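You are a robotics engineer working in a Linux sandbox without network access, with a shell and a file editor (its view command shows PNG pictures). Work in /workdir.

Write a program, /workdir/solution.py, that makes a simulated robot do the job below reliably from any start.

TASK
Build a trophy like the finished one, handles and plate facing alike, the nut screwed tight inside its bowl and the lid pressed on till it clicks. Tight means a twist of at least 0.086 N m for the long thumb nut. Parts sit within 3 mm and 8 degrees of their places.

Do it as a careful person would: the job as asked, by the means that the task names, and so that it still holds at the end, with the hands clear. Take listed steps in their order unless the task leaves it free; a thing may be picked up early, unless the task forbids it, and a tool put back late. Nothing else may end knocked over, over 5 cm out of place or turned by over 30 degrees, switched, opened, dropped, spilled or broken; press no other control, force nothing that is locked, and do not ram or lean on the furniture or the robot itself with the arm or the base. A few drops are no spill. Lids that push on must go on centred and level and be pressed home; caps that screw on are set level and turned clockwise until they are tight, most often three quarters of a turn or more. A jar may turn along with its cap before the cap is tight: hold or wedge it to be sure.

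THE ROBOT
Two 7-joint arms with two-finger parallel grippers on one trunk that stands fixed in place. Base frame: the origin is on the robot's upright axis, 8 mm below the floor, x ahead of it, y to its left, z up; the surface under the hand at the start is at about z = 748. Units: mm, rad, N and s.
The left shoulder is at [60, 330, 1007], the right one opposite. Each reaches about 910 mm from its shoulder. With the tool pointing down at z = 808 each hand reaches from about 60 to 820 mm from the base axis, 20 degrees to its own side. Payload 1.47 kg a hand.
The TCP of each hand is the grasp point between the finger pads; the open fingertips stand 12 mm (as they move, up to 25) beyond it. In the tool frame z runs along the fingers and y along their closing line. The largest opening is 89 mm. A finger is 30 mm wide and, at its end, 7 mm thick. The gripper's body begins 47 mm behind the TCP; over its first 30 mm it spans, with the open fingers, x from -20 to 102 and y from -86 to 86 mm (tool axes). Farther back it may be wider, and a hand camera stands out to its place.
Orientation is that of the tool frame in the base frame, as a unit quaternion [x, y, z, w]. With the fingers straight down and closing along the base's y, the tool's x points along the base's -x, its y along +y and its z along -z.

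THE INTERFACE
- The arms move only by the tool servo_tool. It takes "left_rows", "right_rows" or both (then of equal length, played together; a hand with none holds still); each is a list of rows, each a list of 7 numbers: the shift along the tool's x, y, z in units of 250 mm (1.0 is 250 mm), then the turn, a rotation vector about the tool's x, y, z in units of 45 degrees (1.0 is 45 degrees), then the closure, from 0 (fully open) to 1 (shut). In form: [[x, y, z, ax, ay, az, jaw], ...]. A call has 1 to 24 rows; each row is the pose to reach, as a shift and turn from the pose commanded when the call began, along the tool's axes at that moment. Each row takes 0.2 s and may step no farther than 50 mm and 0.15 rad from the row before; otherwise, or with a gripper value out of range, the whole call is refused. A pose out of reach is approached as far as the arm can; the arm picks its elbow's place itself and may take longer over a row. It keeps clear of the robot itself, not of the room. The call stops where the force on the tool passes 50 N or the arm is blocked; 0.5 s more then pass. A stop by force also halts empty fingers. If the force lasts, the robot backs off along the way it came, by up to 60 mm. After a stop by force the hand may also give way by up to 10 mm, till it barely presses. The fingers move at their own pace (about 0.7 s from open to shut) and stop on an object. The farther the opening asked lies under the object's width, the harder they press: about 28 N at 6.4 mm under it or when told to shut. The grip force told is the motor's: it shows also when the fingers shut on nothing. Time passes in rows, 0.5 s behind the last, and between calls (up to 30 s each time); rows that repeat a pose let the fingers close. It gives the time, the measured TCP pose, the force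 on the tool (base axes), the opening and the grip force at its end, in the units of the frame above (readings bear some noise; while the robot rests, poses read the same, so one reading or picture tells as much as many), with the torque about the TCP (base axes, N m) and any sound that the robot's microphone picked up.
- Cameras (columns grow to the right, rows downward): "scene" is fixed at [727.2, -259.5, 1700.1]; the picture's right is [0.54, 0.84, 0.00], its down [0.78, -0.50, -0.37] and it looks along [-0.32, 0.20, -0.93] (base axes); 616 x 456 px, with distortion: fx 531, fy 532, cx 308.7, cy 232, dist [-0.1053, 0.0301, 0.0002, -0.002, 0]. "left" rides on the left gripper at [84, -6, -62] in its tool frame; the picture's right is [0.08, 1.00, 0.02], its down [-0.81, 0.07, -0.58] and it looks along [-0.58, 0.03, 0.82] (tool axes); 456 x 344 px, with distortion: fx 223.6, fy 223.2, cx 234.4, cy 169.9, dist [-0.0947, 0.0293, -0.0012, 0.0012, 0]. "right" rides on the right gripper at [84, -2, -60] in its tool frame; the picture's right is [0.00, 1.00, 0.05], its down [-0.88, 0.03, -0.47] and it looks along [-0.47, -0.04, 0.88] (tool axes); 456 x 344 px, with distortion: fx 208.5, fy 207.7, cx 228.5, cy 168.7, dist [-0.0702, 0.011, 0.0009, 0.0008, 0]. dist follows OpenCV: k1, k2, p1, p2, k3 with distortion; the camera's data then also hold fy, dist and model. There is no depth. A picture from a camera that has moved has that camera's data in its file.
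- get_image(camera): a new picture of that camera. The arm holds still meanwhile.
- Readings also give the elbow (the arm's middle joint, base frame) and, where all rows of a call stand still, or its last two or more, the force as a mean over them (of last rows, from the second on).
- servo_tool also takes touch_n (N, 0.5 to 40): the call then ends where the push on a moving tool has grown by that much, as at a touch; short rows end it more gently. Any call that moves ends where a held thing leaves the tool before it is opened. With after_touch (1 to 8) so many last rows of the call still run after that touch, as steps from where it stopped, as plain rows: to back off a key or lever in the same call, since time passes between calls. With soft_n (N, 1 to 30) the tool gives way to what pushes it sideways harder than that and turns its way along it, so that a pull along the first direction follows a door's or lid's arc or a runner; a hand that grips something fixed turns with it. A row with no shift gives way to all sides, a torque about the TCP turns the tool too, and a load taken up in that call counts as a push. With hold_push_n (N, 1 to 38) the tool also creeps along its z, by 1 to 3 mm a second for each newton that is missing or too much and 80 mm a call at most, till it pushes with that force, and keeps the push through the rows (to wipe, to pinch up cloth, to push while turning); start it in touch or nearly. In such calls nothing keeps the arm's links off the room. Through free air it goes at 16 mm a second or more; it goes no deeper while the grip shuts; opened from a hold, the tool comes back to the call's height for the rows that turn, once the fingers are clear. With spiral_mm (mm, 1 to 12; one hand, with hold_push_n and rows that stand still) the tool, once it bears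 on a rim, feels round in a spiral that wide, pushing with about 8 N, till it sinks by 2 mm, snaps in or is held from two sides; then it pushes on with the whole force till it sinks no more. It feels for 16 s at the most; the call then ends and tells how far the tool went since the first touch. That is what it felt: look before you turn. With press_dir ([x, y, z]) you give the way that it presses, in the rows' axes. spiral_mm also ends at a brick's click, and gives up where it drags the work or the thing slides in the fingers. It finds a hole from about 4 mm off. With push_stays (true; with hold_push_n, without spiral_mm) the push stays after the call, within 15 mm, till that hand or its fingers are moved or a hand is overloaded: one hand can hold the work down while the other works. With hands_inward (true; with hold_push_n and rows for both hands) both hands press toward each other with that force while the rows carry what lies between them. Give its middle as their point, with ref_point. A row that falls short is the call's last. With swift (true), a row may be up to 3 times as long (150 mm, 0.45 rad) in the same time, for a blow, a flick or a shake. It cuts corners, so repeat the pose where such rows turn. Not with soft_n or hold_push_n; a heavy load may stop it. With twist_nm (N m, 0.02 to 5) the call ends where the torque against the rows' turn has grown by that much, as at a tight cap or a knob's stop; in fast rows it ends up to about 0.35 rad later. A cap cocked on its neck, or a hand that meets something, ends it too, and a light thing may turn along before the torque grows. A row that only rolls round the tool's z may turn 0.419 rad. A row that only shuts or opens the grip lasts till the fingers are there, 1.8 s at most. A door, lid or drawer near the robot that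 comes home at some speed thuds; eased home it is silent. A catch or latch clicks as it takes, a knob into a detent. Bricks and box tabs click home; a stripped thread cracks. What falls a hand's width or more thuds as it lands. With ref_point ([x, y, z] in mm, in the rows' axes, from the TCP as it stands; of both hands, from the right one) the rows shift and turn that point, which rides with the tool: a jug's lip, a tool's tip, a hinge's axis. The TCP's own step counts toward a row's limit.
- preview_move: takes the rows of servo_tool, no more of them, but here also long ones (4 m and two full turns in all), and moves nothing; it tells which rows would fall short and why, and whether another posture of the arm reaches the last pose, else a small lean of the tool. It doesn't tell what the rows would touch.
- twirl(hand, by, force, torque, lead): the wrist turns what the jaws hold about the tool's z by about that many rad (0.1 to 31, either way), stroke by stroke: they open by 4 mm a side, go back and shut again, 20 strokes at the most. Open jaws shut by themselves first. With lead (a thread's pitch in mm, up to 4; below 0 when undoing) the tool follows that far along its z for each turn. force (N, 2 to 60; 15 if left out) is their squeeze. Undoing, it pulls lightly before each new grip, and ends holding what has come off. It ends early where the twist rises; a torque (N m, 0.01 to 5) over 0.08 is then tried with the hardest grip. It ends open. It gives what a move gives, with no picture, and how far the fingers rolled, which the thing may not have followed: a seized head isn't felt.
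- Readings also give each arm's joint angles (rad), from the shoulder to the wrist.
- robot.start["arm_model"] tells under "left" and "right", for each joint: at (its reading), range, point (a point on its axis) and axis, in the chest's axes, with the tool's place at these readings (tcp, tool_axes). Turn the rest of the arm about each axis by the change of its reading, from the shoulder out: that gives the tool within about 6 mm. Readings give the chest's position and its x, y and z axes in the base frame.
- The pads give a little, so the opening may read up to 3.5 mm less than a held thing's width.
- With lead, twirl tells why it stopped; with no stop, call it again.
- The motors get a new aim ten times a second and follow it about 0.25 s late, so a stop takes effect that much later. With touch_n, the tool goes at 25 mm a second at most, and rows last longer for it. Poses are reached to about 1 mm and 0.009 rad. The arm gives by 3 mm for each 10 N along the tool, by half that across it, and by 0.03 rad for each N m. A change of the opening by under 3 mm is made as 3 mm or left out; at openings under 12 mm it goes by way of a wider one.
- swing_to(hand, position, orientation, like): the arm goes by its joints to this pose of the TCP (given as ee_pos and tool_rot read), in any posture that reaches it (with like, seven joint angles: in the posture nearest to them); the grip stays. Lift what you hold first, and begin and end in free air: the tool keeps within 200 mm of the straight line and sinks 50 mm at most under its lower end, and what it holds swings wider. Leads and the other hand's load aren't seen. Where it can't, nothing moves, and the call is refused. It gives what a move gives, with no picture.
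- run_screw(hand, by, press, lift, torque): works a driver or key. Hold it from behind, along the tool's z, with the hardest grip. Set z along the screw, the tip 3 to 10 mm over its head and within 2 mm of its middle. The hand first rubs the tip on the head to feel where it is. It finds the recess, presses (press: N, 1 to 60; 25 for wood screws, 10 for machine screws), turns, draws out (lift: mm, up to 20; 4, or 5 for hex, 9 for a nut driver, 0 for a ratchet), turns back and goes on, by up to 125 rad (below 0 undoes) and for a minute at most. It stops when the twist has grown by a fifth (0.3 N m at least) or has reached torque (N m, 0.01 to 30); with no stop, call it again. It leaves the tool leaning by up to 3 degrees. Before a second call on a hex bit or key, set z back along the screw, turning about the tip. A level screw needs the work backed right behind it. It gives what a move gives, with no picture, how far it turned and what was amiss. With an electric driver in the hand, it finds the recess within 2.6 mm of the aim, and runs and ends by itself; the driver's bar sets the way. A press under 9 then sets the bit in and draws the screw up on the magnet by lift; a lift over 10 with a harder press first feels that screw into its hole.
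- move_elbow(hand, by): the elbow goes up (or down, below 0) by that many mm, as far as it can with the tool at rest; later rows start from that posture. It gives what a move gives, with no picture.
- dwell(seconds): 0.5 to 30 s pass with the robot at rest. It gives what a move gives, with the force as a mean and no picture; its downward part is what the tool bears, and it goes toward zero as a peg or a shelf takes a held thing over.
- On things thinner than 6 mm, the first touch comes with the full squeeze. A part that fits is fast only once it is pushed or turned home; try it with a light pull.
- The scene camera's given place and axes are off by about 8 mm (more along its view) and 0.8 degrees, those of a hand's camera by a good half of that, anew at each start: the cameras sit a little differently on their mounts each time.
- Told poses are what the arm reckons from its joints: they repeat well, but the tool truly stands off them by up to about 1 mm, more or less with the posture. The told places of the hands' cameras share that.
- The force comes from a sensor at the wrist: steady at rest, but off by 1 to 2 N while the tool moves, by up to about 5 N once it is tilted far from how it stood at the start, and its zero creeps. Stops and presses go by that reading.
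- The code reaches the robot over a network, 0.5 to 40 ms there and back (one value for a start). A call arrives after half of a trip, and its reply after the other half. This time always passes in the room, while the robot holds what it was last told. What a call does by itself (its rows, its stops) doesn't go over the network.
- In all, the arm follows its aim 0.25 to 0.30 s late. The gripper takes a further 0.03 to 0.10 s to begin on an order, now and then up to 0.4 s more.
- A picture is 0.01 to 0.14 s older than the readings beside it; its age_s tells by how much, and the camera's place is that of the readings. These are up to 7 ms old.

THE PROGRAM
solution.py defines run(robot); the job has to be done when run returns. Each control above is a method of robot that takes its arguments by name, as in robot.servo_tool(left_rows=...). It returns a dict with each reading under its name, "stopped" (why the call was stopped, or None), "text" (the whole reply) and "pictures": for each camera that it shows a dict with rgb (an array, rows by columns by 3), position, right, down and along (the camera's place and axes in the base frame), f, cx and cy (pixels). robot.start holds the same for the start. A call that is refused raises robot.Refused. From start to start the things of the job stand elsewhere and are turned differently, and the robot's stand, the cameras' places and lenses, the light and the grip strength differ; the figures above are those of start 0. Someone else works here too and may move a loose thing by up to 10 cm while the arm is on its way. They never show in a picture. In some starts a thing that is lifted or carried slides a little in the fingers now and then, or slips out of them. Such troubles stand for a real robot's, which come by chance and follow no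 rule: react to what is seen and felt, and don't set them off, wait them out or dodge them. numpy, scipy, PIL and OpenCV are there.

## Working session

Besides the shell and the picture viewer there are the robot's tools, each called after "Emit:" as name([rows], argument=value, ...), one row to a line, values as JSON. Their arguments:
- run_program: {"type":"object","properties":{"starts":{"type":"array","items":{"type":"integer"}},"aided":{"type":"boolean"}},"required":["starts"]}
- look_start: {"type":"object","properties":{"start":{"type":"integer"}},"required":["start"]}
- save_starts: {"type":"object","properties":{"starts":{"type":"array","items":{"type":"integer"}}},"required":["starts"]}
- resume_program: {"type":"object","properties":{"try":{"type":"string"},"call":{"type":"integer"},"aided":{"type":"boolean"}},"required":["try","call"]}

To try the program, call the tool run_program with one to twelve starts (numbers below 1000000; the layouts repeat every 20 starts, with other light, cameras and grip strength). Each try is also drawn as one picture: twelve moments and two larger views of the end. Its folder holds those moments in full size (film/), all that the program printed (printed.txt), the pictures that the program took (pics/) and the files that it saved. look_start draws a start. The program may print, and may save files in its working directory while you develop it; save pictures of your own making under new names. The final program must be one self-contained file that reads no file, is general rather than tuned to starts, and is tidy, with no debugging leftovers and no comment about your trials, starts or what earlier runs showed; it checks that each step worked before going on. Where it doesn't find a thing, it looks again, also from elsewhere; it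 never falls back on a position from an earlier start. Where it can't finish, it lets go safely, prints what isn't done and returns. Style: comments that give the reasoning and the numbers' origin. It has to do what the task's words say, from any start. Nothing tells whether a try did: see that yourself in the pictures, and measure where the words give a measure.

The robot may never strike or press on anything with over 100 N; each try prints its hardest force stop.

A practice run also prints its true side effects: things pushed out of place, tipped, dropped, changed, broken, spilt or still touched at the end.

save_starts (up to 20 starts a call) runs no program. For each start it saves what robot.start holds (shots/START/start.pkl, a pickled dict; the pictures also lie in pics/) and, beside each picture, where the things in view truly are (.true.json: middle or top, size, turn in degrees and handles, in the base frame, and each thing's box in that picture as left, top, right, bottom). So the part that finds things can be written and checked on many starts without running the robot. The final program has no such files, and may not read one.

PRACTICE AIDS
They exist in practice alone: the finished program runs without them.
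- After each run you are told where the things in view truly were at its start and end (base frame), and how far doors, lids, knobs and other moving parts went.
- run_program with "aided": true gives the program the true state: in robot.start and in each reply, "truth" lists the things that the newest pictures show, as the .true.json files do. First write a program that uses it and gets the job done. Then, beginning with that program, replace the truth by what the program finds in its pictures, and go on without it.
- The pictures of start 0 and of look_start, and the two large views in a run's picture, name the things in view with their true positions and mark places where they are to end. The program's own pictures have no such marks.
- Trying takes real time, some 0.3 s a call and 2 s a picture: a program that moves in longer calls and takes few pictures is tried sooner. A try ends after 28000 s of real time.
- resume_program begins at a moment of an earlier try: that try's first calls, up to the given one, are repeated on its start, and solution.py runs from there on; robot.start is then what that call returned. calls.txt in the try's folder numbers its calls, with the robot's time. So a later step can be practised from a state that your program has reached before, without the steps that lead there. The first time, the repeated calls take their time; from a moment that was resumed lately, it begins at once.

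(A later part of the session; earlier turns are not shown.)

```bash
cd /workdir && cat dev/p4_arm.py dev/p5_plan.py
```

```text
# ---------------------------------------------------------------------- the arms

# A swing may sink by 50 mm, and still has to pass over a 218 mm trophy.
CRUISE = NOMINAL_TABLE + 305
LIGHT = 3.5                # a touch: just over the wrist sensor's error of 2 N on the move
FIRM = 14.0                # the slot, and the rod in a tilted part, bind with up to 10 N


def tool_pose(position, yaw, tilt=0.0):
    """Fingers down and the camera toward yaw; a tilt above 0 then raises the camera."""
    return pose(position) @ turn(yaw * Z) @ turn(np.pi * X) @ turn(tilt * Y)


def raised(at, height):
    return pose(height * Z) @ at


def backed(at, distance=140):
    return at @ pose(-distance * Z)


def between(start, end, step):
    """Poses on the way from start to end, no more than step mm and 0.12 rad apart."""
    change = inv(start) @ end
    shift, twist = change[:3, 3], turn_of(change)
    count = 1 + int(max(norm(shift) / step, norm(twist) / 0.12))
    return [start @ pose(shift * k / count) @ turn(twist * k / count) for k in range(1, count + 1)]


# Behind the fingers, as the other hand's camera shows it: the gripper's body, its cable
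# plug, the camera, its strut and the wrist.
HAND = [np.vstack([box((-27, 27), (-46, 46), (-47,)), box((-38, 38), (-54, 54), (-160,))]),
        box((-62, -30), (-25, 25), (-128, -86)),
        slab([(69, -64), (102, -47), (128, -95), (90, -115)], 52),
        box((30, 115), (-22, 22), (-132, -100)),
        revolved([(55, -300), (55, -160)], 8)]


@functools.cache
def hand_shape(opening, width, lift):
    """The space that the hand sweeps as it closes to a width and as it is lifted."""
    fingers = map(np.vstack, zip(finger_pieces(opening), finger_pieces(width)))
    return Shape([np.vstack([piece, piece + lift]) for piece in [*fingers, *HAND]])


def room(at, points, opening=OPEN, width=OPEN):
    """The gap between the points and a hand that comes straight down to this pose."""
    shape = hand_shape(opening, width, tuple(np.round(50 * at[2, :3]) * 5))
    points = moved(inv(at), points)
    near = ((points > shape.corners.min(0) - 30) & (points < shape.corners.max(0) + 30)).all(1)
    return shape.distance(points[near]).min(initial=30)


class Arm:
    """One arm with its gripper and its camera."""

    def __init__(self, robot, hand):
        self.robot, self.hand, self.reading = robot, hand, robot.start
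        self.side = 1 if hand == "left" else -1
        model = robot.start["arm_model"][hand]
        chest = pose(robot.start["chest position"], np.transpose(robot.start["chest axes"]))
        self.points, self.axes = moved(chest, model["point"]), model["axis"] @ chest[:3, :3].T
        self.model_angles, self.ranges = np.array(model["at"]), np.array(model["range"])
        self.model_tool = chest @ pose(model["tcp"], np.transpose(model["tool_axes"]))
        self.ranges[3] = 0.4, 2.9              # the elbow: from straight to tightly folded
        self.aim, self.opening = self.tool, OPEN       # rows count from the commanded pose
        self.told_mount = self.mount = inv(self.tool) @ told_pose(robot.start["pictures"][hand])
        self.wood, self.shunned, self.heard_click = np.zeros(3), [], False

    def read(self, name):
        return np.array(self.reading[f"{self.hand}_{name}"])

    @property
    def tool(self):
        return pose(self.read("ee_pos"), Rotation.from_quat(self.read("tool_rot")).as_matrix())

    @property
    def width(self):
        return float(self.read("grip_width"))

    def picture(self):
        return self.robot.get_image(camera=self.hand)["pictures"][self.hand]

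    def view(self):
        return View(self.picture(), self, self.width)

    def forward(self, angles):
        """The tool's pose, and the joints' points and axes."""
        chain, points, axes = pose(), [], []
        for point, axis, change in zip(self.points, self.axes, angles - self.model_angles):
            points.append(moved(chain, point))
            axes.append(chain[:3, :3] @ axis)
            joint = turn(axis * change)
            joint[:3, 3] = point - joint[:3, :3] @ point
            chain = chain @ joint
        return chain @ self.model_tool, np.array(points), np.array(axes)

    def posture(self, at):
        """Joint angles for a pose, elbow up and 0.2 rad inside their ranges, or None."""
        wrist, shoulder = moved(at, -247 * Z), self.points[0]
        # The arm is 725 mm long up to the wrist, which must also clear the other shoulder.
        if norm(wrist - shoulder) > 725 or norm(wrist[:2] - shoulder[:2] * (1, -1)) < 220:
            return None
        bearing = heading(wrist - shoulder)
        roll = wrapped(heading(at[:3, 1]) + np.pi / 2 - bearing)
        angles = np.array([bearing * self.axes[0, 2], 0, 0, 1.9, 0, 1.2, self.side * roll])
        freedom = np.array([1, 1, 0.15, 1, 1, 1, 1])   # the third joint would lower the elbow
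        for _ in range(25):
            tool, points, axes = self.forward(angles)
            error = np.r_[(at - tool)[:3, 3] / 300, turn_of(at @ inv(tool))]
            if abs(error).max() < 2e-3:
                return angles
            effect = np.c_[np.cross(axes, tool[:3, 3] - points) / 300, axes].T * freedom
            step = freedom * (effect.T @ np.linalg.solve(effect @ effect.T + 1e-3 * np.eye(6), error))
            angles = np.clip(angles + step / max(1, abs(step).max() / 0.4),
                             self.ranges[:, 0] + 0.2, self.ranges[:, 1] - 0.2)
        return None

    def reaches(self, *poses):
        """Whether the joints allow these poses, and the robot hasn't balked at the like."""
        return not any(norm((at - other)[:2, 3]) < 80 and norm(turn_of(inv(at) @ other)) < 0.25
                       for at in poses for other in self.shunned
                       ) and all(self.posture(at) is not None for at in poses)

    def within_reach(self, at):
        """The pose, drawn toward the shoulder as far as it must be."""
        inward = unit((self.points[0] - at[:3, 3]) * (X + Y))
        for pull in range(0, 300, 15):
            if self.posture(pose(pull * inward) @ at) is not None:
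                return pose(pull * inward) @ at
        return at

    def climb(self, at, height):
        """The way up from a pose to a height."""
        rise = max(height - at[2, 3], 0)
        return [at] + [self.within_reach(step) for step in between(at, raised(at, rise), 40)]

    def command(self, control, **arguments):
        """Calls one of the robot's controls. Returns why it stopped early, or no words."""
        try:
            self.reading = control(**arguments)
        except self.robot.Refused as refusal:
            raise Setback(refusal) from refusal
        self.heard_click |= "heard: snap" in self.reading["text"]
        return self.reading["stopped"] or ""

    def servo(self, poses, **options):
        """One call with a row for each pose. Returns whether a touch ended it."""
        start = self.aim
        rows = np.array([[*change[:3, 3] / 250, *turn_of(change) / rad(45), 1 - self.opening / OPEN]
                         for change in inv(start) @ np.array(poses)]).tolist()
        stopped = self.command(self.robot.servo_tool, **{f"{self.hand}_rows": rows}, **options)
        trace_call(self, poses[-1], options)
        if "row's line" in stopped:            # after a touch the aim stays on the line
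            way = unit((poses[-1] - start)[:3, 3])
            self.aim = pose(way * (way @ (self.tool - start)[:3, 3])) @ start
            return True
        self.aim = self.tool if stopped or "hold_push_n" in options else poses[-1]
        if stopped and ("hold_push_n" not in options or "left the tool" in stopped):
            raise Setback(stopped)
        return False

    def follow(self, way, step=40.0, **options):
        """Moves through the poses, step mm a row. Returns whether a touch ended the move."""
        for _ in range(3):
            poses = [at for ends in zip([self.aim] + way, way) for at in between(*ends, step)]
            if any(self.servo(poses[k:k + 20], **options) for k in range(0, len(poses), 20)):
                return True
            error = inv(self.aim) @ self.tool
            if norm(error[:3, 3]) < 2.5 and norm(turn_of(error)) < 0.025:
                return False
            self.aim, way = self.tool, way[-1:]       # a push leaves the true aim elsewhere
        self.shunned += way
        raise Setback("the arm fell short of its aim")

    def lower(self, height, step, push=LIGHT):
        """Goes down to a height, or till it bears on something: a mere brush doesn't last."""
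        before = np.inf
        while before - self.aim[2, 3] > 1:
            before = self.aim[2, 3]
            if not self.follow([raised(self.aim, height - before)], step, touch_n=push):
                return False
        return True

    def set_jaws(self, opening):
        self.opening = opening
        self.servo([self.aim])

    def push_down(self, force, poses, **options):
        self.servo(poses, hold_push_n=force, press_dir=(-self.aim[2, :3]).tolist(), **options)

    def twirl(self, turns, torque):
        """Turns a nut of 1 mm pitch clockwise, or back below 0. Returns whether its twist
        rose to the torque."""
        way, left = float(np.sign(turns)), abs(float(turns)) * 2 * np.pi
        for _ in range(5):                     # a call gets through about three turns
            stopped = self.command(self.robot.twirl, hand=self.hand, by=way * min(left, 30),
                                   force=20, torque=torque, lead=way)
            trace_call(self, self.aim, {})
            self.aim, self.opening = self.tool, self.width
            left -= abs(self.reading["fingers rolled"])
            if stopped or left < 0.5:
                break
        return "torque asked for" in stopped

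    def swing(self, at):
        angles = self.posture(at)
        self.shunned.append(at)                # unless it gets there
        stopped = self.command(
            self.robot.swing_to, hand=self.hand, position=at[:3, 3].tolist(),
            orientation=Rotation.from_matrix(at[:3, :3]).as_quat().tolist(),
            like=(self.read("joint angles") if angles is None else angles).tolist())
        trace_call(self, at, {})
        if stopped:
            self.aim = self.tool
            raise Setback(stopped)
        self.aim = self.shunned.pop()

    def travel(self, at, opening=OPEN):
        """Takes the empty hand up, over everything, and down to a pose."""
        if self.aim[2, 3] < CRUISE - 15:
            self.follow(self.climb(self.aim, CRUISE)[1:])
        descent = self.climb(at, CRUISE)[::-1]
        self.swing(descent[0])
        if opening != self.opening or at[2, 3] < CRUISE:
            self.opening = opening
            self.follow(descent)

    def park(self):
        """Out to its own side, where the other arm never comes."""
        parked = tool_pose((300, self.side * 520, 1100), self.side * 0.6)
        if not np.allclose(self.aim, parked):
            self.travel(parked)


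# ---------------------------------------------------------------- choosing a grip

# Each part's width between the pads, and how far above its foot the fingertips stay. The
# column is held high so that the palm ends above the rod, the stem by its middle bead,
# the nut by what stands out of the bowl, and the lid by its star.
GRIPS = {"plate": (3, 19), "plinth": (54, 3), "collar": (41.5, 0.8), "column": (31.5, 31),
         "stem": (21, 11), "bowl": (58, 20), "nut": (16, 27), "lid": (7, 35), "base": (6, 129)}
# For parts that lie: the width, and the points of the axis that the pads may close on. The
# plate is then held by its ends, the stem by its top, and the lid by two points of its star.
SIDE_GRIPS = {"nut": (16, (28, 11, -6)), "column": (31.5, (28, 14)), "stem": (24, (23,)),
              "plate": (61, (26, 14, 0, -12)), "lid": (33, (49,))}
SLIDE = 10.0               # how far a part may slide down in the fingers unseen
HOVER = 70.0               # a part is looked at from this far above its grip, and lifted so far

# hold: the tool's pose in the part's frame; width: the part's between the pads; twin: a turn
# that leaves the part as it is; opening: the jaws' before they shut.
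Grip = collections.namedtuple("Grip", "hold width")
Stance = collections.namedtuple("Stance", "merit twin opening posture")
Move = collections.namedtuple("Move", "merit arm hold width opening twin postures")


def grips(part, at):
    """The ways to hold a part that rests at a pose."""
    up = at[2, :3]
    if up[2] > 0.9 and part.name == "plate":             # by its faces, or by its ends
        return [*top_grips(*GRIPS["plate"], (0, 180)), *top_grips(61, 20, (90, 270))]
    if up[2] > 0.9 and part.name == "base":
        return list(top_grips(*GRIPS["base"], (0, 180), pose(ROD)))
    if up[2] > 0.9:
        return list(top_grips(*GRIPS[part.name]))
    if up[2] < -0.9 and part.name == "plate":
        return list(top_grips(61, 20, (90, 270), part.half_turn(Y)))
    if up[2] < -0.9 and part.name == "stem":             # its wide foot is uppermost
        return list(top_grips(33, 12, frame=part.half_turn(Y)))
    if up[2] > -0.9 and part.name in SIDE_GRIPS:
        return [grip for grip in side_grips(part, up, *SIDE_GRIPS[part.name]) if holds(part, grip)]
    return []


def top_grips(width, height, yaws=(0,), frame=pose()):
    """Tilted by 35 degrees, the hand lets the rod pass between its body and its camera.
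    On a low part the fingers' lower corners then do the holding, just off the floor."""
    corner = min(height, 2)
    for yaw, tilt in itertools.product(rad(yaws), rad((0, 18, 35, -15))):
        slope = abs(np.sin(tilt))
        inset = min(15, max(height - corner, 1.1) / (slope + 1e-6))
        yield Grip(frame @ tool_pose(max(height, corner + inset * slope) * Z, yaw, tilt)
                   @ pose((np.sign(tilt) * (15 - inset), 0, -fingertip(width))), width)


def side_grips(part, up, width, heights):
    """Grips on a lying part that the hand can keep as it stands the part up. The pads reach
    6 mm beyond their point, toward the foot and downward, where the floor allows."""
    floor = (part.shape.corners @ up).min() + (0.6 if part.name == "plate" else 2)
    for height, side, tilt in itertools.product(heights, (1, -1), rad((90, 75, 60, 40))):
        hand = tool_pose(height * Z, heading(-side * up), side * tilt)
        slope, _, steepness = up @ hand[:3, :3] * (-side, 0, -1)
        drop = height * up[2] - floor
        if drop < 3 and abs(slope) > 0.1:                # the pads' round corners would miss it
            continue
        inset = min(24, drop / max(2 * slope, 1e-6))
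        depth = min(6, (drop - max(inset * slope, (inset - 30) * slope)) / max(steepness, 0.1))
        yield Grip(hand @ pose((side * (inset - 15), 0, depth - fingertip(width))), width)
    if part.name in ("nut", "column", "plate"):
        # Hemmed in, it can still be lifted out by foot and top; a rod's stand above a tray's rim.
        across = unit(np.cross(Z, up))
        along, thin = np.cross(up, across), part.name == "plate"
        length = np.ptp(part.shape.corners @ along)
        level = floor + (0 if thin else 9.5) + fingertip(length) - part.shape.middle @ up
        for side, aside in itertools.product((1, -1), np.multiply((0, 1, -1), 24 if thin else 9)):
            position = part.shape.middle + level * up + aside * across
            yield Grip(pose(position, np.c_[-side * across, side * along, -up]), length)


def holds(part, grip):
    """Whether what comes between the pads is as wide as the grip expects."""
    x, y, z = moved(inv(grip.hold), part.shape.skin).T
    y = y[(abs(x) < 15) & (z < fingertip(grip.width))]
    return len(y) > 0 and abs(np.ptp(y) - grip.width) < 1.5


def twins(name, at):
    """The turns about its own z that leave a standing part as it is."""
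    if abs(at[2, 2]) < 0.9 or name == "plate":
        return [pose()]
    return [turn(angle * Z) for angle in np.arange(0, 6.28, PERIOD.get(name, rad(7.5)))]


def stances(bench, arms, part, at, grip, rise, plays):
    """For each arm that can, its roomiest way to hold a part at a pose and rise from there,
    with the jaws wider than the part by one of the plays."""
    if moved(at @ grip.hold, np.vstack(HAND))[:, 2].min() < bench.table + 12:    # over pencils
        return {}
    points, clutter = (cloud[norm((cloud - at[:3, 3])[:, :2], axis=1) < reach]
                       for cloud, reach in ((bench.obstacles(part), 400), (bench.clutter, 80)))
    floor = moved(at, part.shape.corners)[:, 2].min()
    points[points[:, 2] < floor + 1.5] -= 6 * Z          # the tips may come near to the floor
    options, best = [], {}
    for twin, play in itertools.product(twins(part.name, at), plays):
        tool, opening = at @ twin @ grip.hold, max(grip.width + play, 14)   # jaws shun under 12
        gap = min(room(tool, points, opening, grip.width), play / 2 if len(plays) > 1 else 8)
        if gap > 1:                                      # clutter may be a mere shadow
            gap += np.clip(room(tool, clutter, opening, grip.width), -2, 2)
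            options.append((gap, twin, opening, tool))
    options.sort(key=lambda option: -option[0])
    for arm in arms:
        for merit, twin, opening, tool in options:
            if arm in best and best[arm].merit > merit - 0.3:
                break
            above = arm.posture(raised(tool, rise))
            if above is not None and arm.reaches(tool):
                # The wrist's roll and the elbow should stay well inside their ranges.
                merit -= max(abs(above[6]) - 2, 0) + 4 * max(abs(above[3] - 1.6) - 0.6, 0)
                if arm not in best or merit > best[arm].merit:
                    best[arm] = Stance(merit, twin, opening, above)
    return best


def moves(bench, arms, part, start, lift, goal, rise):
    """The ways for one hand to lift a part and lower it to a goal, the best first."""
    found = []
    for grip in grips(part, start):
        takes = stances(bench, arms, part, start, grip, lift, (16, 7))
        puts = stances(bench, list(takes), part, goal, grip, rise, (8,)) if takes else {}
        for arm, put in puts.items():
            take, tilt = takes[arm], np.arcsin((start @ grip.hold)[2, 0])
            found.append(Move(take.merit + put.merit - max(3 * tilt, -8 * tilt), arm,
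                              take.twin @ grip.hold, grip.width, take.opening,
                              put.twin @ inv(take.twin), (take.posture, put.posture)))
    return sorted(found, key=lambda move: -move.merit)


def bare_spots(bench, arms, part):
    """The four best spots to put a part down on: roomy, and in easy reach."""
    spots, roominess = bench.bare[:, :3], bench.bare[:, 3] - part.shape.radius
    reach = np.max([norm((spots - arm.points[0])[:, :2], axis=1) for arm in arms], 0)
    merit = np.minimum(roominess, 20) - np.maximum(reach - 600, 0) / 5
    for _ in range(4):
        spot = spots[merit.argmax()]
        merit[norm(spots - spot, axis=1) < 60] = -np.inf
        yield spot


def relay_plan(bench, arms, part, goal, rise):
    """A move to a pose on a bare spot, if possible one from where another move gets to the
    goal; or None. A part is better stood up there, except for the slender nut. One that is
    upside down gets only as far as lying."""
    leans = [turn(rad(FALLEN[part.name][0])) if part.pose[2, 2] < -0.9 else pose()]
    if not part.upright:
        leans.insert(part.name != "nut", part.pose)
    makeshift = None
    for spot, lean in itertools.product(bare_spots(bench, arms, part), leans):
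        plans = []
        for yaw in np.arange(0, 2 * np.pi / len(twins(part.name, lean)), rad(45)):
            rest = pose(spot) @ turn(yaw * Z) @ grounded(part.shape, lean)
            for first in moves(bench, arms, part, part.pose, HOVER, rest, HOVER)[:1]:
                makeshift = makeshift or (first, rest)
                plans += [(first.merit + second.merit, first, rest)
                          for second in moves(bench, arms, part, rest, HOVER, goal, rise)[:1]]
        if plans:
            return max(plans, key=lambda plan: plan[0])[1:]
    return makeshift


def offers(bench, giver, plate):
    """A plate that lies flat or upside down can only be lifted by its ends, and can't be stood
    up so. These are the moves that hold it out to the other hand, and its poses there."""
    for grip in grips(plate, plate.pose):
        if grip.width < 50 or grip.hold[2, 2] < -0.1:    # its top has to stay free
            continue
        takes = stances(bench, [giver], plate, plate.pose, grip, HOVER, (16, 7))
        for take, roll in itertools.product(takes.values(), (0, np.pi)):
            level = tool_pose((450, 0, CRUISE), -giver.side * np.pi / 2, np.pi / 2) @ turn(roll * Z)
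            offered = level @ inv(grip.hold)
            if offered[2, 2] > -0.1 and giver.reaches(level):
                yield Move(take.merit, giver, *grip, take.opening, pose(),
                           (take.posture, giver.posture(level))), offered


def handing_plan(bench, arms, plate):
    """The giving hand's move and where it ends, and the same for the taking hand; or None."""
    found = [offer for giver in arms for offer in offers(bench, giver, plate)]
    for give, offered in sorted(found, key=lambda offer: -offer[0].merit):
        taker = arms[give.arm is arms[0]]
        for spot, yaw, side in itertools.product(bare_spots(bench, arms, plate),
                                                 rad((0, 45, -45, 90, -90)), (0, 180)):
            grip = next(top_grips(*GRIPS["plate"], (side,)))
            at, rest = offered @ grip.hold, pose(spot) @ turn((yaw + rad(side)) * Z)
            if at[0, 0] > 0 and taker.reaches(at, backed(at)):
                for put in stances(bench, [taker], plate, rest, grip, HOVER, (8,)).values():
                    take = Move(put.merit, taker, *grip, 24, pose(), (taker.posture(at), put.posture))
                    return give, offered, take, rest
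    return None


def roomiest_shift(bench, thing, shifts):
    """The shift along the floor that leaves a thing most room, and the gaps on the way."""
    points, clutter = (cloud[norm(cloud - thing.pose[:3, 3], axis=1) < 160]
                       for cloud in (bench.obstacles(thing), bench.clutter - 10 * Z))
    gaps = np.array([[thing.distance(points - share * shift).min(initial=30)
                      for share in np.linspace(0, 1, 6)] for shift in shifts])
    run_over = np.array([(thing.distance(clutter - shift) < 0).sum() for shift in shifts])
    best = (gaps[:, -1] + 3 * gaps.min(1) - run_over / 20).argmax()
    return shifts[best], gaps[best]


def sliding_plan(bench, arms, part):
    """For a hemmed-in part: an arm, the tool's pose in the part's frame that puts a corner
    of the shut fingers into its hole, and a shift that gains room; or None."""
    shift, gaps = roomiest_shift(bench, part, revolved([(15, 0), (25, 0)], 16))
    if gaps[0] > 12 or gaps[-1] < gaps[0] + 4:
        return None
    points = bench.obstacles(part)
    for slack, side, arm in itertools.product(rad((0, 45, -45, 90, -90, 135, -135)), (1, -1), arms):
        # Leaning both ways points one corner of the fingertips straight down.
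        at = (tool_pose(2 * part.middle - part.pose[:3, 3], heading(-shift) + slack, rad(35))
              @ turn(side * rad(28) * X) @ pose((15, -7 * side, -fingertip(0))))
        ends = at, pose(shift) @ at, raised(at, HOVER)
        if all(room(end, points, 0, 0) > 2 for end in ends) and arm.reaches(*ends):
            return arm, inv(part.pose) @ at, shift
    return None


def carrying_way(bench, part, move, end):
    """The lowest way to a pose on which the hand and the part pass over everything."""
    arm, points = move.arm, bench.obstacles(part)
    # Going as the joints would keeps each of them inside its range.
    arc = [arm.forward(angles)[0] for angles in np.linspace(*move.postures, 16)[1:-1]]
    lowest = max(arm.aim[2, 3], end[2, 3])
    for height in lowest + np.arange(0, 250, 25):
        level = [raised(at, height - at[2, 3]) for at in [arm.aim] + arc]
        if all(room(at, points, move.opening, move.opening) > 12
               and Thing(part.name, at @ inv(move.hold)).distance(points).min() > 10 + SLIDE
               for at in level):
            return (arm.climb(arm.aim, height)[1:] + [arm.within_reach(at) for at in level[1:]]
                    + arm.climb(end, height)[::-1])
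    raise Setback("there is no free way")
```

```bash
cd /workdir && cat dev/p1_geom.py dev/p3_find.py
```

```text
"""Builds the trophy: plate, plinth, collar, column, collar, stem, bowl, nut, lid.

Everything is found by fitting the outlines of known shapes to the edges in the hand
cameras' pictures, because polished metal has no steady colour. Each part is looked at
again before it is gripped, in the hand, and in its place. Units: mm, rad, N.
"""
import collections
import contextlib
import copy
import functools
import itertools

import cv2
import numpy as np
from scipy.ndimage import gaussian_filter1d
from scipy.spatial import ConvexHull
from scipy.spatial.transform import Rotation

# ------------------------------------------------------------------------- poses

inv, norm, rad = np.linalg.inv, np.linalg.norm, np.radians
X, Y, Z = np.eye(3)


def pose(position=(0, 0, 0), axes=np.eye(3)):
    """A pose is a 4 x 4 matrix."""
    matrix = np.eye(4)
    matrix[:3, :3], matrix[:3, 3] = axes, position
    return matrix


def turn(vector):
    return pose(axes=cv2.Rodrigues(np.asarray(vector, float))[0])


def turn_of(matrix):
    return Rotation.from_matrix(matrix[:3, :3]).as_rotvec()


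def moved(matrix, points):
    return np.asarray(points) @ matrix[:3, :3].T + matrix[:3, 3]


def unit(vectors):
    return vectors / np.maximum(norm(vectors, axis=-1, keepdims=True), 1e-9)


def heading(vector):
    return np.arctan2(vector[1], vector[0])


def wrapped(angle, period=2 * np.pi):
    return (angle + period / 2) % period - period / 2


# ------------------------------------------------------------------------ shapes

class Shape:
    """A rigid body made of convex pieces, with rings (the rims of holes) drawn on it."""

    def __init__(self, pieces, rings=(), spacing=2.5, shortest_edge=0.0):
        self.pieces = [np.asarray(piece, float) for piece in pieces]
        self.rings, self.spacing, self.shortest_edge = list(rings), spacing, shortest_edge
        self.corners = np.vstack(self.pieces)
        self.middle = (self.corners.min(0) + self.corners.max(0)) / 2
        self.radius = norm(self.corners - self.middle, axis=1).max()
        self.hulls = [ConvexHull(piece) for piece in self.pieces]
        planes = [np.unique(hull.equations.round(4), axis=0) for hull in self.hulls]
        self.planes = np.vstack(planes).astype(np.float32)
        self.first_plane = np.cumsum([0] + [len(p) for p in planes[:-1]])

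    def edges(self):
        """Points on all edges: place, stretch of edge, and the two faces' normals."""
        lines = []
        for hull in self.hulls:
            normals = hull.equations[:, :3]
            for face, k in np.ndindex(hull.neighbors.shape):
                other = hull.neighbors[face, k]
                if face < other and normals[face] @ normals[other] < 0.9999:
                    ends = hull.points[np.delete(hull.simplices[face], k)]
                    lines.append((*ends, normals[face], normals[other]))
        for radius, height, facing in self.rings:
            ring = revolved([(radius, height)], 16 if radius < 10 else 32)
            lines += [(a, b, facing * Z, unit(facing * Z - 0.9 * unit((a + b) * (X + Y))))
                      for a, b in zip(ring, np.roll(ring, 1, 0))]
        samples = []
        for a, b, left, right in lines:
            if norm(b - a) > self.shortest_edge:
                count = max(1, round(norm(b - a) / self.spacing))
                samples += [(a + (b - a) * (k + 0.5) / count, (b - a) / count, left, right)
                            for k in range(count)]
        points, _, left, right = samples = np.array(samples).transpose(1, 0, 2)
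        # Where two pieces meet flush, the body goes on beyond one face: no edge shows.
        beyond = [self.distance(points + a * left + b * right) < 0
                  for a, b in ((0.3, -0.1), (-0.1, 0.3), (0.3, 0.3))]
        return samples[:, ~(beyond[0] | beyond[1]) | beyond[2]].copy()

    def skin(self):
        """Points about 3 mm apart along the corners and diagonals of all faces."""
        points = np.vstack([np.linspace(a, b, 2 + int(norm(b - a) / 3))
                            for hull in self.hulls for face in hull.points[hull.simplices]
                            for a, b in itertools.combinations(face, 2)])
        return points[np.unique(points // 2, axis=0, return_index=True)[1]]

    def outline(self, eye):
        """The creases and silhouettes that the eye sees, as points and stretches."""
        points, stretch, left, right = self.edges
        sight = eye - points
        front_left, front_right = (left * sight).sum(1) > 0, (right * sight).sum(1) > 0
        crease = (left * right).sum(1) < 0.77                  # bent by over 40 degrees
        drawn = np.flatnonzero((front_left != front_right) | (crease & front_left))
        drawn = drawn[~self.hides(points[drawn], eye)]
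        # On a round surface the facets' edges zigzag; its true silhouette doesn't.
        along = unit(np.cross((left + right)[drawn], sight[drawn]))
        smooth = along * (along * stretch[drawn]).sum(1, keepdims=True)
        return points[drawn], np.where(crease[drawn, None], stretch[drawn], smooth)

    def over_faces(self, points):
        return np.float32(points) @ self.planes[:, :3].T + self.planes[:, 3]

    def hides(self, points, eye, grown=-0.15):
        """Which points' lines of sight pass through the body."""
        start = self.over_faces(points) - np.float32(grown)
        fall = start - (self.over_faces(eye) - np.float32(grown))
        crossing = start / np.where(fall == 0, np.float32(-1e-6), fall)
        enters = np.maximum.reduceat(np.where(fall > 0, crossing, 0), self.first_plane, 1)
        leaves = np.minimum.reduceat(np.where(fall > 0, 1, crossing), self.first_plane, 1)
        return (enters < leaves).any(1)

    def distance(self, points):
        """How far points lie outside the body; an underestimate beyond its corners."""
        return np.maximum.reduceat(self.over_faces(points), self.first_plane, 1).min(1)


def box(xs, ys, zs):
    return np.array(list(itertools.product(xs, ys, zs)), float)


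def revolved(profile, facets=32):
    """The corners of a profile of (radius, height) pairs turned about z."""
    angles = np.arange(facets) * 2 * np.pi / facets
    return np.array([(r * np.cos(a), r * np.sin(a), z) for r, z in profile for a in angles])


def slab(outline, thickness):
    """The corners of an outline of (x, z) pairs given a thickness along y."""
    return np.array([(x, y, z) for x, z in outline for y in (-thickness / 2, thickness / 2)])


def mirrored(pieces, axis=X):
    return pieces + [piece * (1 - 2 * axis) for piece in pieces]


def star(outer, inner, height, thickness):
    def corner(k):
        radius = inner if k % 2 else outer
        return radius * np.sin(k * np.pi / 5), height + radius * np.cos(k * np.pi / 5)
    return [slab([corner(k - 1), corner(k), corner(k + 1), (0, height)], thickness)
            for k in range(0, 10, 2)]


# Sizes are measured in rectified close-ups. A part's origin is the middle of its foot.
TRAY_FLOOR = 4.0
BASE_TOP = 30.0
ROD = np.array([0.0, 14.0, 0.0])        # the rod's axis on the base
ROD_TOP = 148.7
SLOT = np.array([0.0, -43.0, BASE_TOP])  # where the plate stands, its lettering toward -y
POST_HEIGHT = 16.0
HOLE = 3.7

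POST = [box(xs, SLOT[1] + np.array(ys), (BASE_TOP, BASE_TOP + POST_HEIGHT))
        for xs, ys in (((26, 36), (-4.8, 4.8)),)]
HANDLE = [slab(outline, 3.2) for outline in (
    [(26, 12), (25, 15), (42, 18), (41, 21)], [(42, 18), (41, 21), (44.6, 21), (44.6, 32), (41, 32)],
    [(44.6, 32), (41, 32), (41, 35), (29, 33), (29, 30)])]
TRAY_CORNER = np.array([(x, y, z) for z in (1, 13.5) for x, y in (
    (100.2, 73), (103.2, 73), (101, 81), (93, 83.2), (93, 80.2))])
SHAPES = {
    "tray": Shape(mirrored([box((100.2, 103.2), (-73, 73), (1, 13.5))])
                  + mirrored([box((-93, 93), (80.2, 83.2), (1, 13.5))] + mirrored([TRAY_CORNER]), Y),
                  spacing=8, shortest_edge=50),
    "base": Shape([box((-45, 45), (-55, 55), (0, BASE_TOP)),
                   ROD + revolved([(2.6, BASE_TOP), (2.6, 132)], 12),
                   ROD + revolved([(3, 132), (3, ROD_TOP)], 12)] + mirrored(POST), spacing=3.5),
    "plate": Shape([box((-30.5, 30.5), (-1.5, 1.5), (0, 32))]),
    "plinth": Shape([box((-26.5, 26.5), (-26.5, 26.5), (0, 14))], [(HOLE, 14, 1), (HOLE, 0, -1)]),
    "collar": Shape([revolved([(20.4, 0), (21, 4), (20.1, 8)])], [(HOLE, 8, 1), (HOLE, 0, -1)]),
    "column": Shape([revolved([(15.6, 0), (15.6, 42)])], [(HOLE, 42, 1), (HOLE, 0, -1)]),
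    "stem": Shape([revolved([(16.7, 0), (16.2, 2), (7, 9.5)]),
                   revolved([(6.5, 9), (10.3, 14.5), (7.5, 19)], 16),
                   revolved([(7.5, 18.5), (12.1, 24)])], [(HOLE, 24, 1), (HOLE, 0, -1)]),
    "bowl": Shape([revolved([(11, 0), (17, 5), (23, 12), (27, 21), (29, 36)])]
                  + mirrored(HANDLE), [(26.5, 36, 1), (HOLE, 0, -1)]),
    "nut": Shape([revolved([(8, 0), (8, 40)], 20)], spacing=2),
    "lid": Shape([revolved([(25.5, 0), (25.5, 5)]),
                  revolved([(28.7, 5), (25.5, 12), (18.5, 20), (7, 28)])] + star(17.5, 8, 43.5, 7)),
}

# The finished trophy from the bottom up, with the height of each part's foot. The nut
# bears on the bowl's 11 mm floor, and the lid's 5 mm spigot goes down inside the bowl.
STACK = [("plinth", 30), ("collar", 44), ("column", 52), ("collar", 94), ("stem", 102),
         ("bowl", 126), ("nut", 137), ("lid", 156.5)]
PLACES = [("plate", pose(SLOT))] + [(name, pose(ROD + height * Z)) for name, height in STACK]
# The finished trophy is known by its round parts, and kept clear of however it is turned.
SHAPES["finished trophy"] = Shape([piece + height * Z for name, height in STACK[1:] if name != "nut"
                                   for piece in SHAPES[name].pieces if len(piece) > 16], spacing=4)
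SHAPES["keep-out"] = Shape([revolved([(83, 0), (83, 30), (66, 62)]),
                            revolved([(46, 0), (46, 165), (18, 220)])])

# A lying nut's flanks mirror the table. What shows is the band within 45 degrees of its top.
NUT_GLEAM = Shape([revolved([(5.8, 0.3), (5.8, 39.7)], 16) - 2.3 * X], spacing=2)

# The turn about its own z after which a thing has the same outline; the rest are round.
PERIOD = {"base": 2 * np.pi, "tray": np.pi, "plate": np.pi, "bowl": np.pi, "lid": np.pi,
          "plinth": np.pi / 2}
# How things lie when they don't stand upright, as turns in degrees; 61 is against a peg.
FALLEN = {"nut": [90 * Y], "column": [90 * Y], "stem": [104 * Y, 180 * Y],
          "plate": [90 * X, 61 * X], "lid": [115 * X]}


def grounded(shape, lean):
    """A shape's pose when it is turned like lean and rests with its middle over the origin."""
    leaning = pose(axes=lean[:3, :3]) @ pose(-shape.middle)
    return pose(-moved(leaning, shape.corners)[:, 2].min() * Z) @ leaning


def resting_poses(name, fallen=False):
    """The ways that a thing can rest at the origin, with their ends about 4 mm apart."""
    poses = []
    for lean in [0 * X] + (FALLEN.get(name, []) if fallen else []):
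        rest = grounded(SHAPES[name], turn(rad(lean)))
        period = 2 * np.pi if 0 < norm(lean) < 180 else PERIOD.get(name, 0)
        count = 1 + int(period * norm(moved(rest, SHAPES[name].corners)[:, :2], axis=1).max() / 4)
        poses += [turn(k * period / count * Z) @ rest for k in range(count)]
    return poses


OPEN = 89.0
PALM = box((-25, 25), (-45, 45), (-77, -47))


def fingertip(width):
    """How far the tips stand beyond the TCP: they swing on 55 mm links, 12 mm when open."""
    return np.sqrt(55 ** 2 - (width / 2 - 9) ** 2) - 30.0


def finger_pieces(width):
    """Both fingers from the tips back, and the links that they swing on."""
    y, z = width / 2, fingertip(width)
    return mirrored([
        box((-15, 15), (y, y + 7), (z - 24, z)),
        box((-15, 15), (y, y + 11), (z - 40, z - 24)),
        np.vstack([box((-14, 14), (y + 3, y + 18), (z - 38,)),
                   box((-14, 14), (y + 3, y + 38), (z - 58, z - 68))]),
        np.vstack([box((-18, 18), (y + 3, y + 38), (z - 60,)), box((-18, 18), (12, 46), (-91,))]),
    ], Y)


class OpenFingers:
    """The silhouette of the open fingers as the hand's own camera sees it."""

    @staticmethod
    def outline(_eye):
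        corners = OPEN / 2 * Y + [(-15, 0.4, -24), (-15, 0.4, 11), (11, 0.4, 11), (14, 2.5, 11),
                                  (14, 8.2, 11), (14, 8.2, -4), (14, 9.2, -6), (14, 9.2, -28)]
        ends = np.array(mirrored([np.vstack([
            np.linspace(a, b, round(norm(b - a)), endpoint=False)
            for a, b in zip(corners, corners[1:])])], Y))
        return np.vstack(ends[:, 1:] + ends[:, :-1]) / 2, np.vstack(np.diff(ends, axis=1))


class Thing:
    """A shape at a pose in the base frame. After a fit, share is how much of its outline
    lies on edges; support is the same, with no credit for lines that all run one way."""

    def __init__(self, name, at):
        self.name, self.shape, self.pose = name, SHAPES[name], at
        self.share = self.support = 0.0

    def half_turn(self, axis):
        """Half a turn about one of its own axes through its middle."""
        return pose(self.shape.middle) @ turn(np.pi * axis) @ pose(-self.shape.middle)

    @property
    def looks(self):
        return NUT_GLEAM if self.name == "nut" and self.pose[2, 0] < -0.9 else self.shape

    @property
    def upright(self):
        return self.pose[2, 2] > 0.9

    @property
    def middle(self):
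        return moved(self.pose, self.shape.middle)

    @property
    def corners(self):
        return moved(self.pose, self.shape.corners)

    def distance(self, points):
        return self.shape.distance(moved(inv(self.pose), points))


# --------------------------------------------------------------------- the bench

NOMINAL_TABLE = 745.0      # the robot stands up to about 15 mm higher or lower than this
SEEN = 0.4                 # real things get a support of 0.45 to 0.9, look-alikes up to 0.4
DISTINCT = ["bowl", "lid", "plinth", "column", "collar", "stem", "plate", "nut"]
SHARP = ["bowl", "plinth", "column", "collar"]     # their edges are fit to calibrate by


class Setback(Exception):
    """A step didn't work out."""


def grid(step, height):
    """Points all over the part of the table that the arms can reach."""
    return np.stack(np.broadcast_arrays(np.arange(200, 850, step)[:, None],
                                        np.arange(-750, 750, step), height), -1).astype(float)


def aim_camera(view):
    """Corrects a camera's told place roughly, by where it sees its own open fingers."""
    steps = np.arange(-16.0, 17)
    shifts = box(steps, steps, 2 * steps)          # the error is largest along the view
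    matched, shown = view.scan(OpenFingers, view.tool, shifts @ view.camera[:3, :3].T, view.framed)[:, 0]
    view.arm.mount = view.arm.mount @ pose(-shifts[(matched / (shown + 100)).argmax()])


def calibrate(fingers, views, things):
    """Fits both cameras' mounts, the things' places and their common height all at once:
    the fingers fix where a camera sits, and views from all sides fix where it looks.
    Returns by how much the things, and so the table, rose."""
    arms = [view.arm for view in fingers]
    give = np.array(([5] * 3 + [0.006] * 3) * 2 + [10] + [10, 10, 0.2] * len(things))
    total = np.zeros(len(give))
    for reach in (6, 4, 3, 2, 2):
        normal, pull = np.diag(give ** -2), -total * give ** -2
        sights = [(view, None) for view in fingers] + [
            (view, k) for k, thing in enumerate(things) for view in seeing(views, thing.middle, 12)]
        for view, k in sights:
            columns = [6 * arms.index(view.arm) + axis for axis in range(6)]
            if k is None:
                points, gain, offsets, _ = evidence(view, OpenFingers, view.tool, reach, (), view.framed)
                terms, weight = -twist_terms(points, gain, view.camera), 10
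            else:
                points, gain, offsets, _ = evidence(view, things[k].shape, things[k].pose, reach)
                own = twist_terms(points, gain, pose(things[k].middle))[:, (2, 0, 1, 5)]
                terms, weight = np.hstack([-twist_terms(points, gain, view.camera), own]), 1
                columns += [12, 13 + 3 * k, 14 + 3 * k, 15 + 3 * k]
            normal[np.ix_(columns, columns)] += weight * terms.T @ terms
            pull[columns] += weight * terms.T @ offsets
        step = np.linalg.solve(normal, pull)
        total += step
        for arm, change in zip(arms, step[:12].reshape(2, 6)):
            arm.mount = nudged(arm.mount, arm.mount, change)
        for thing, (x, y, yaw) in zip(things, step[13:].reshape(-1, 3)):
            thing.pose = nudged(thing.pose, pose(thing.middle), (x, y, step[12], 0, 0, yaw))
    return total[12]


def bore(views, at):
    """How much the foot of a nut that lies at this pose varies from left to right: over 0.13
    for the dark bore, under 0.08 for the closed end. It is where the nut's gleam stops."""
    view = min(views, key=lambda view: view.camera[:3, 3] @ at[:3, 2])
    rows = moved(at, box((0,), np.arange(-4.0, 5), np.arange(-5, 5, 0.25))).reshape(9, -1, 3)
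    gleam = lightness(view, rows + 8 * Z).mean(0)
    foot = rows[:, gaussian_filter1d(gleam, 5, order=1, mode="nearest").argmax()]
    return lightness(view, foot + np.arange(-2, 4.1, 0.5)[:, None, None] * Z).std(1).max()


def lettering(views, at):
    """How well the front of a plate at this pose shows a short line over a long one: about
    0.75 if it does, 0.35 upside down, and 0.2 for the smooth back. Unseen, it gets 0.55."""
    x, z = np.meshgrid(np.arange(-25, 25.1, 0.5), np.arange(4, 30.1, 0.5))
    inked = (abs(x) < 12) & (abs(z - 21) < 3) | (abs(x) < 19) & (abs(z - 12.5) < 3)
    faces = [lightness(view, moved(at, np.dstack([x, 0 * x - 1.5, z])))
             for view in views if moved(inv(at), view.camera[:3, 3])[1] < -20]
    pattern, *faces = (cv2.GaussianBlur(image, (0, 0), 2) - cv2.GaussianBlur(image, (0, 0), 12)
                       for image in np.float32([~inked] + faces))     # without grain and shading
    return max((cv2.matchTemplate(face, pattern[6:-6, 6:-6], cv2.TM_CCOEFF_NORMED).max()
                for face in faces), default=0.55)


class Bench:
    """The table and the things on it, as the pictures show them."""

    def __init__(self, fingers, views):
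        self.table, self.trays, self.parts, self.base = NOMINAL_TABLE, [], [], None
        for view in fingers:
            aim_camera(view)
            spots = grid(12, self.table)[20:45].reshape(-1, 3)       # mostly bare wood
            view.arm.wood = view.arm.wood + typical(np.vstack([
                colours(other, spots) for other in views if other.arm is view.arm]))
        self.find_trays(views, np.arange(-21.0, 22, 3))
        self.table = np.mean([tray.pose[2, 3] for tray in self.trays])
        self.table += calibrate(fingers, views, self.settle(self.trays))
        models = search("finished trophy", views, grid(3, self.table).reshape(-1, 3), [pose()])
        self.keep_out = [Thing("keep-out", it.pose) for it in models[:1] if it.support > 0.35]
        self.take_stock(views, [name for name, _ in PLACES])
        sharp = [part for part in self.parts if part.name in SHARP]
        self.table += calibrate(fingers, views, [self.base] + sharp)
        for thing in self.settle(self.trays + self.parts):
            fit(thing, seeing(views, thing.middle, 8))

    def others(self, without=None):
        return [thing for thing in self.trays + self.keep_out + [self.base] + self.parts
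                if thing is not without]

    def named(self, name):
        return [part for part in self.parts if part.name == name]

    def forget(self, name):
        """Without the base, nothing else is trusted either."""
        self.parts = [part for part in self.parts if name not in (part.name, "base")]

    def find_trays(self, views, heights):
        """The reddest and the bluest patch give the trays, and their rims the exact places."""
        spots, steps = grid(4, self.table), np.arange(-21.0, 22, 3)
        mosaic = np.nan_to_num(typical([colours(view, spots) for view in views]))
        trays = []
        for hue in ((1, -1, 0), (-1, 0, 1)):
            tint = mosaic @ hue - cv2.blur(mosaic @ hue, (30, 30)).max() / 2
            patches = cv2.connectedComponents(np.uint8(tint > 0))[1]
            patch = spots[patches == np.bincount(patches.ravel(), tint.ravel()).argmax()]
            middle = (*cv2.minAreaRect(np.float32(patch[:, :2]))[0], self.table)
            trays += search("tray", views, middle + box(steps, steps, heights),
                            resting_poses("tray"), give=UPRIGHT if heights.any() else RESTING)[:1]
        if all(tray.support < SEEN for tray in trays):
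            raise Setback("the trays can't be found")
        self.trays = trays

    def floor(self, points):
        """The points, moved up or down onto the table, a tray's floor or the base."""
        points = points * (X + Y) + self.table * Z
        levels = [(tray, (103, 83), TRAY_FLOOR) for tray in self.trays]
        if self.base:
            levels.append((self.base, (45, 55), BASE_TOP))
        for thing, half_size, height in levels:
            inside = (abs(moved(inv(thing.pose), points))[..., :2] < half_size).all(-1)
            points[inside, 2] = self.table + height
        return points

    def settle(self, things):
        for thing in things:
            if thing in self.trays:
                thing.pose[2, 3] = self.table
            else:
                thing.pose[2, 3] += self.floor(thing.middle)[2] - thing.corners[:, 2].min()
        return things

    def take_stock(self, views, names, fell_at=None):
        """Finds the base and the named parts, of which the first is likeliest to have fallen."""
        spots = self.floor(grid(3, self.table).reshape(-1, 3))
        spots = spots[np.min([norm(spots - tray.middle, axis=1) for tray in self.trays], 0) < 350]
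        for thing in self.keep_out:
            spots = spots[thing.distance(spots + Z) > 0]
        if not self.base or fit(self.base, seeing(views, self.base.middle, 8)).support < SEEN:
            found = search("base", views, spots * (X + Y) + self.table * Z, resting_poses("base"),
                           self.trays + self.keep_out)
            if not found or found[0].support < 0.3:           # parts on it hide some of it
                raise Setback("the base can't be found")
            self.base = self.base or found[0]
            self.base.pose = found[0].pose
        self.parts, self.felt = [], []             # felt: where fingers met something unseen
        for name in sorted(names, key=DISTINCT.index):
            find = functools.partial(self.find_part, name, views, self.floor(spots))
            self.parts += (name != names[0] and find(None)) or find(fell_at)

    def find_part(self, name, views, spots, fell_at):
        """A list of the one best match or of none."""
        others, rests = self.others(), resting_poses(name, fell_at is not None or name == "nut")
        found = search(name, views, spots, rests, others)
        if fell_at is not None:                    # there it may be half hidden, or propped up
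            near = spots[norm((spots - fell_at)[:, :2], axis=1) < 80]
            propped = [part for rise in (5, 13)    # leaning on a peg or a rim, or on top of it
                       for part in search(name, views, near + rise * Z, rests, others, PROPPED)]
            for part in propped:
                part.support -= 0.1                # what its freedom alone gains
            found += search(name, views, near, rests, others) + propped
        trace("stock", name, *sorted(found, key=lambda part: -part.support)[:2])
        found = [part for part in found if part.support > SEEN
                 and all(other.distance(part.middle[None]) > 0 for other in others)]
        if not found:
            return []
        part = max(found, key=lambda part: part.support)
        if part.upright:                           # the search makes little of handles and star
            part = fit_turned(name, part.pose, seeing(views, part.middle, 8), RESTING, others)
        return [part]

    def map_surface(self, views):
        """Edges that no known thing explains are clutter; smooth wood is room to put things."""
        spots = self.floor(grid(2.5, self.table))
        samples = []
        for view in views:
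            pixels = view.project(spots + 5 * Z)
            rough = lookup(norm(np.dstack(view.slopes), axis=2), pixels)
            seen = lookup(view.uncovered(self.others()), pixels)
            samples.append(np.where(seen[..., None], np.dstack([rough, colours(view, spots)]), np.nan))
        rough, red, green, blue = np.nan_to_num(typical(samples), nan=-9).transpose(2, 0, 1)
        self.clutter = spots[rough > 0.06] + 14 * Z           # as high as the trays' pegs
        bare = (rough < 0.05) & (abs(green) < 0.35) & (abs(red - blue) < 0.2)
        room = 2.5 * cv2.distanceTransform(cv2.medianBlur(np.uint8(bare), 5), cv2.DIST_L2, 5)
        self.bare = np.dstack([spots, room])[::4, ::4].reshape(-1, 4)

    def obstacles(self, without=None):
        return np.vstack([moved(thing.pose, thing.shape.skin) for thing in self.others(without)]
                         + self.felt)
```

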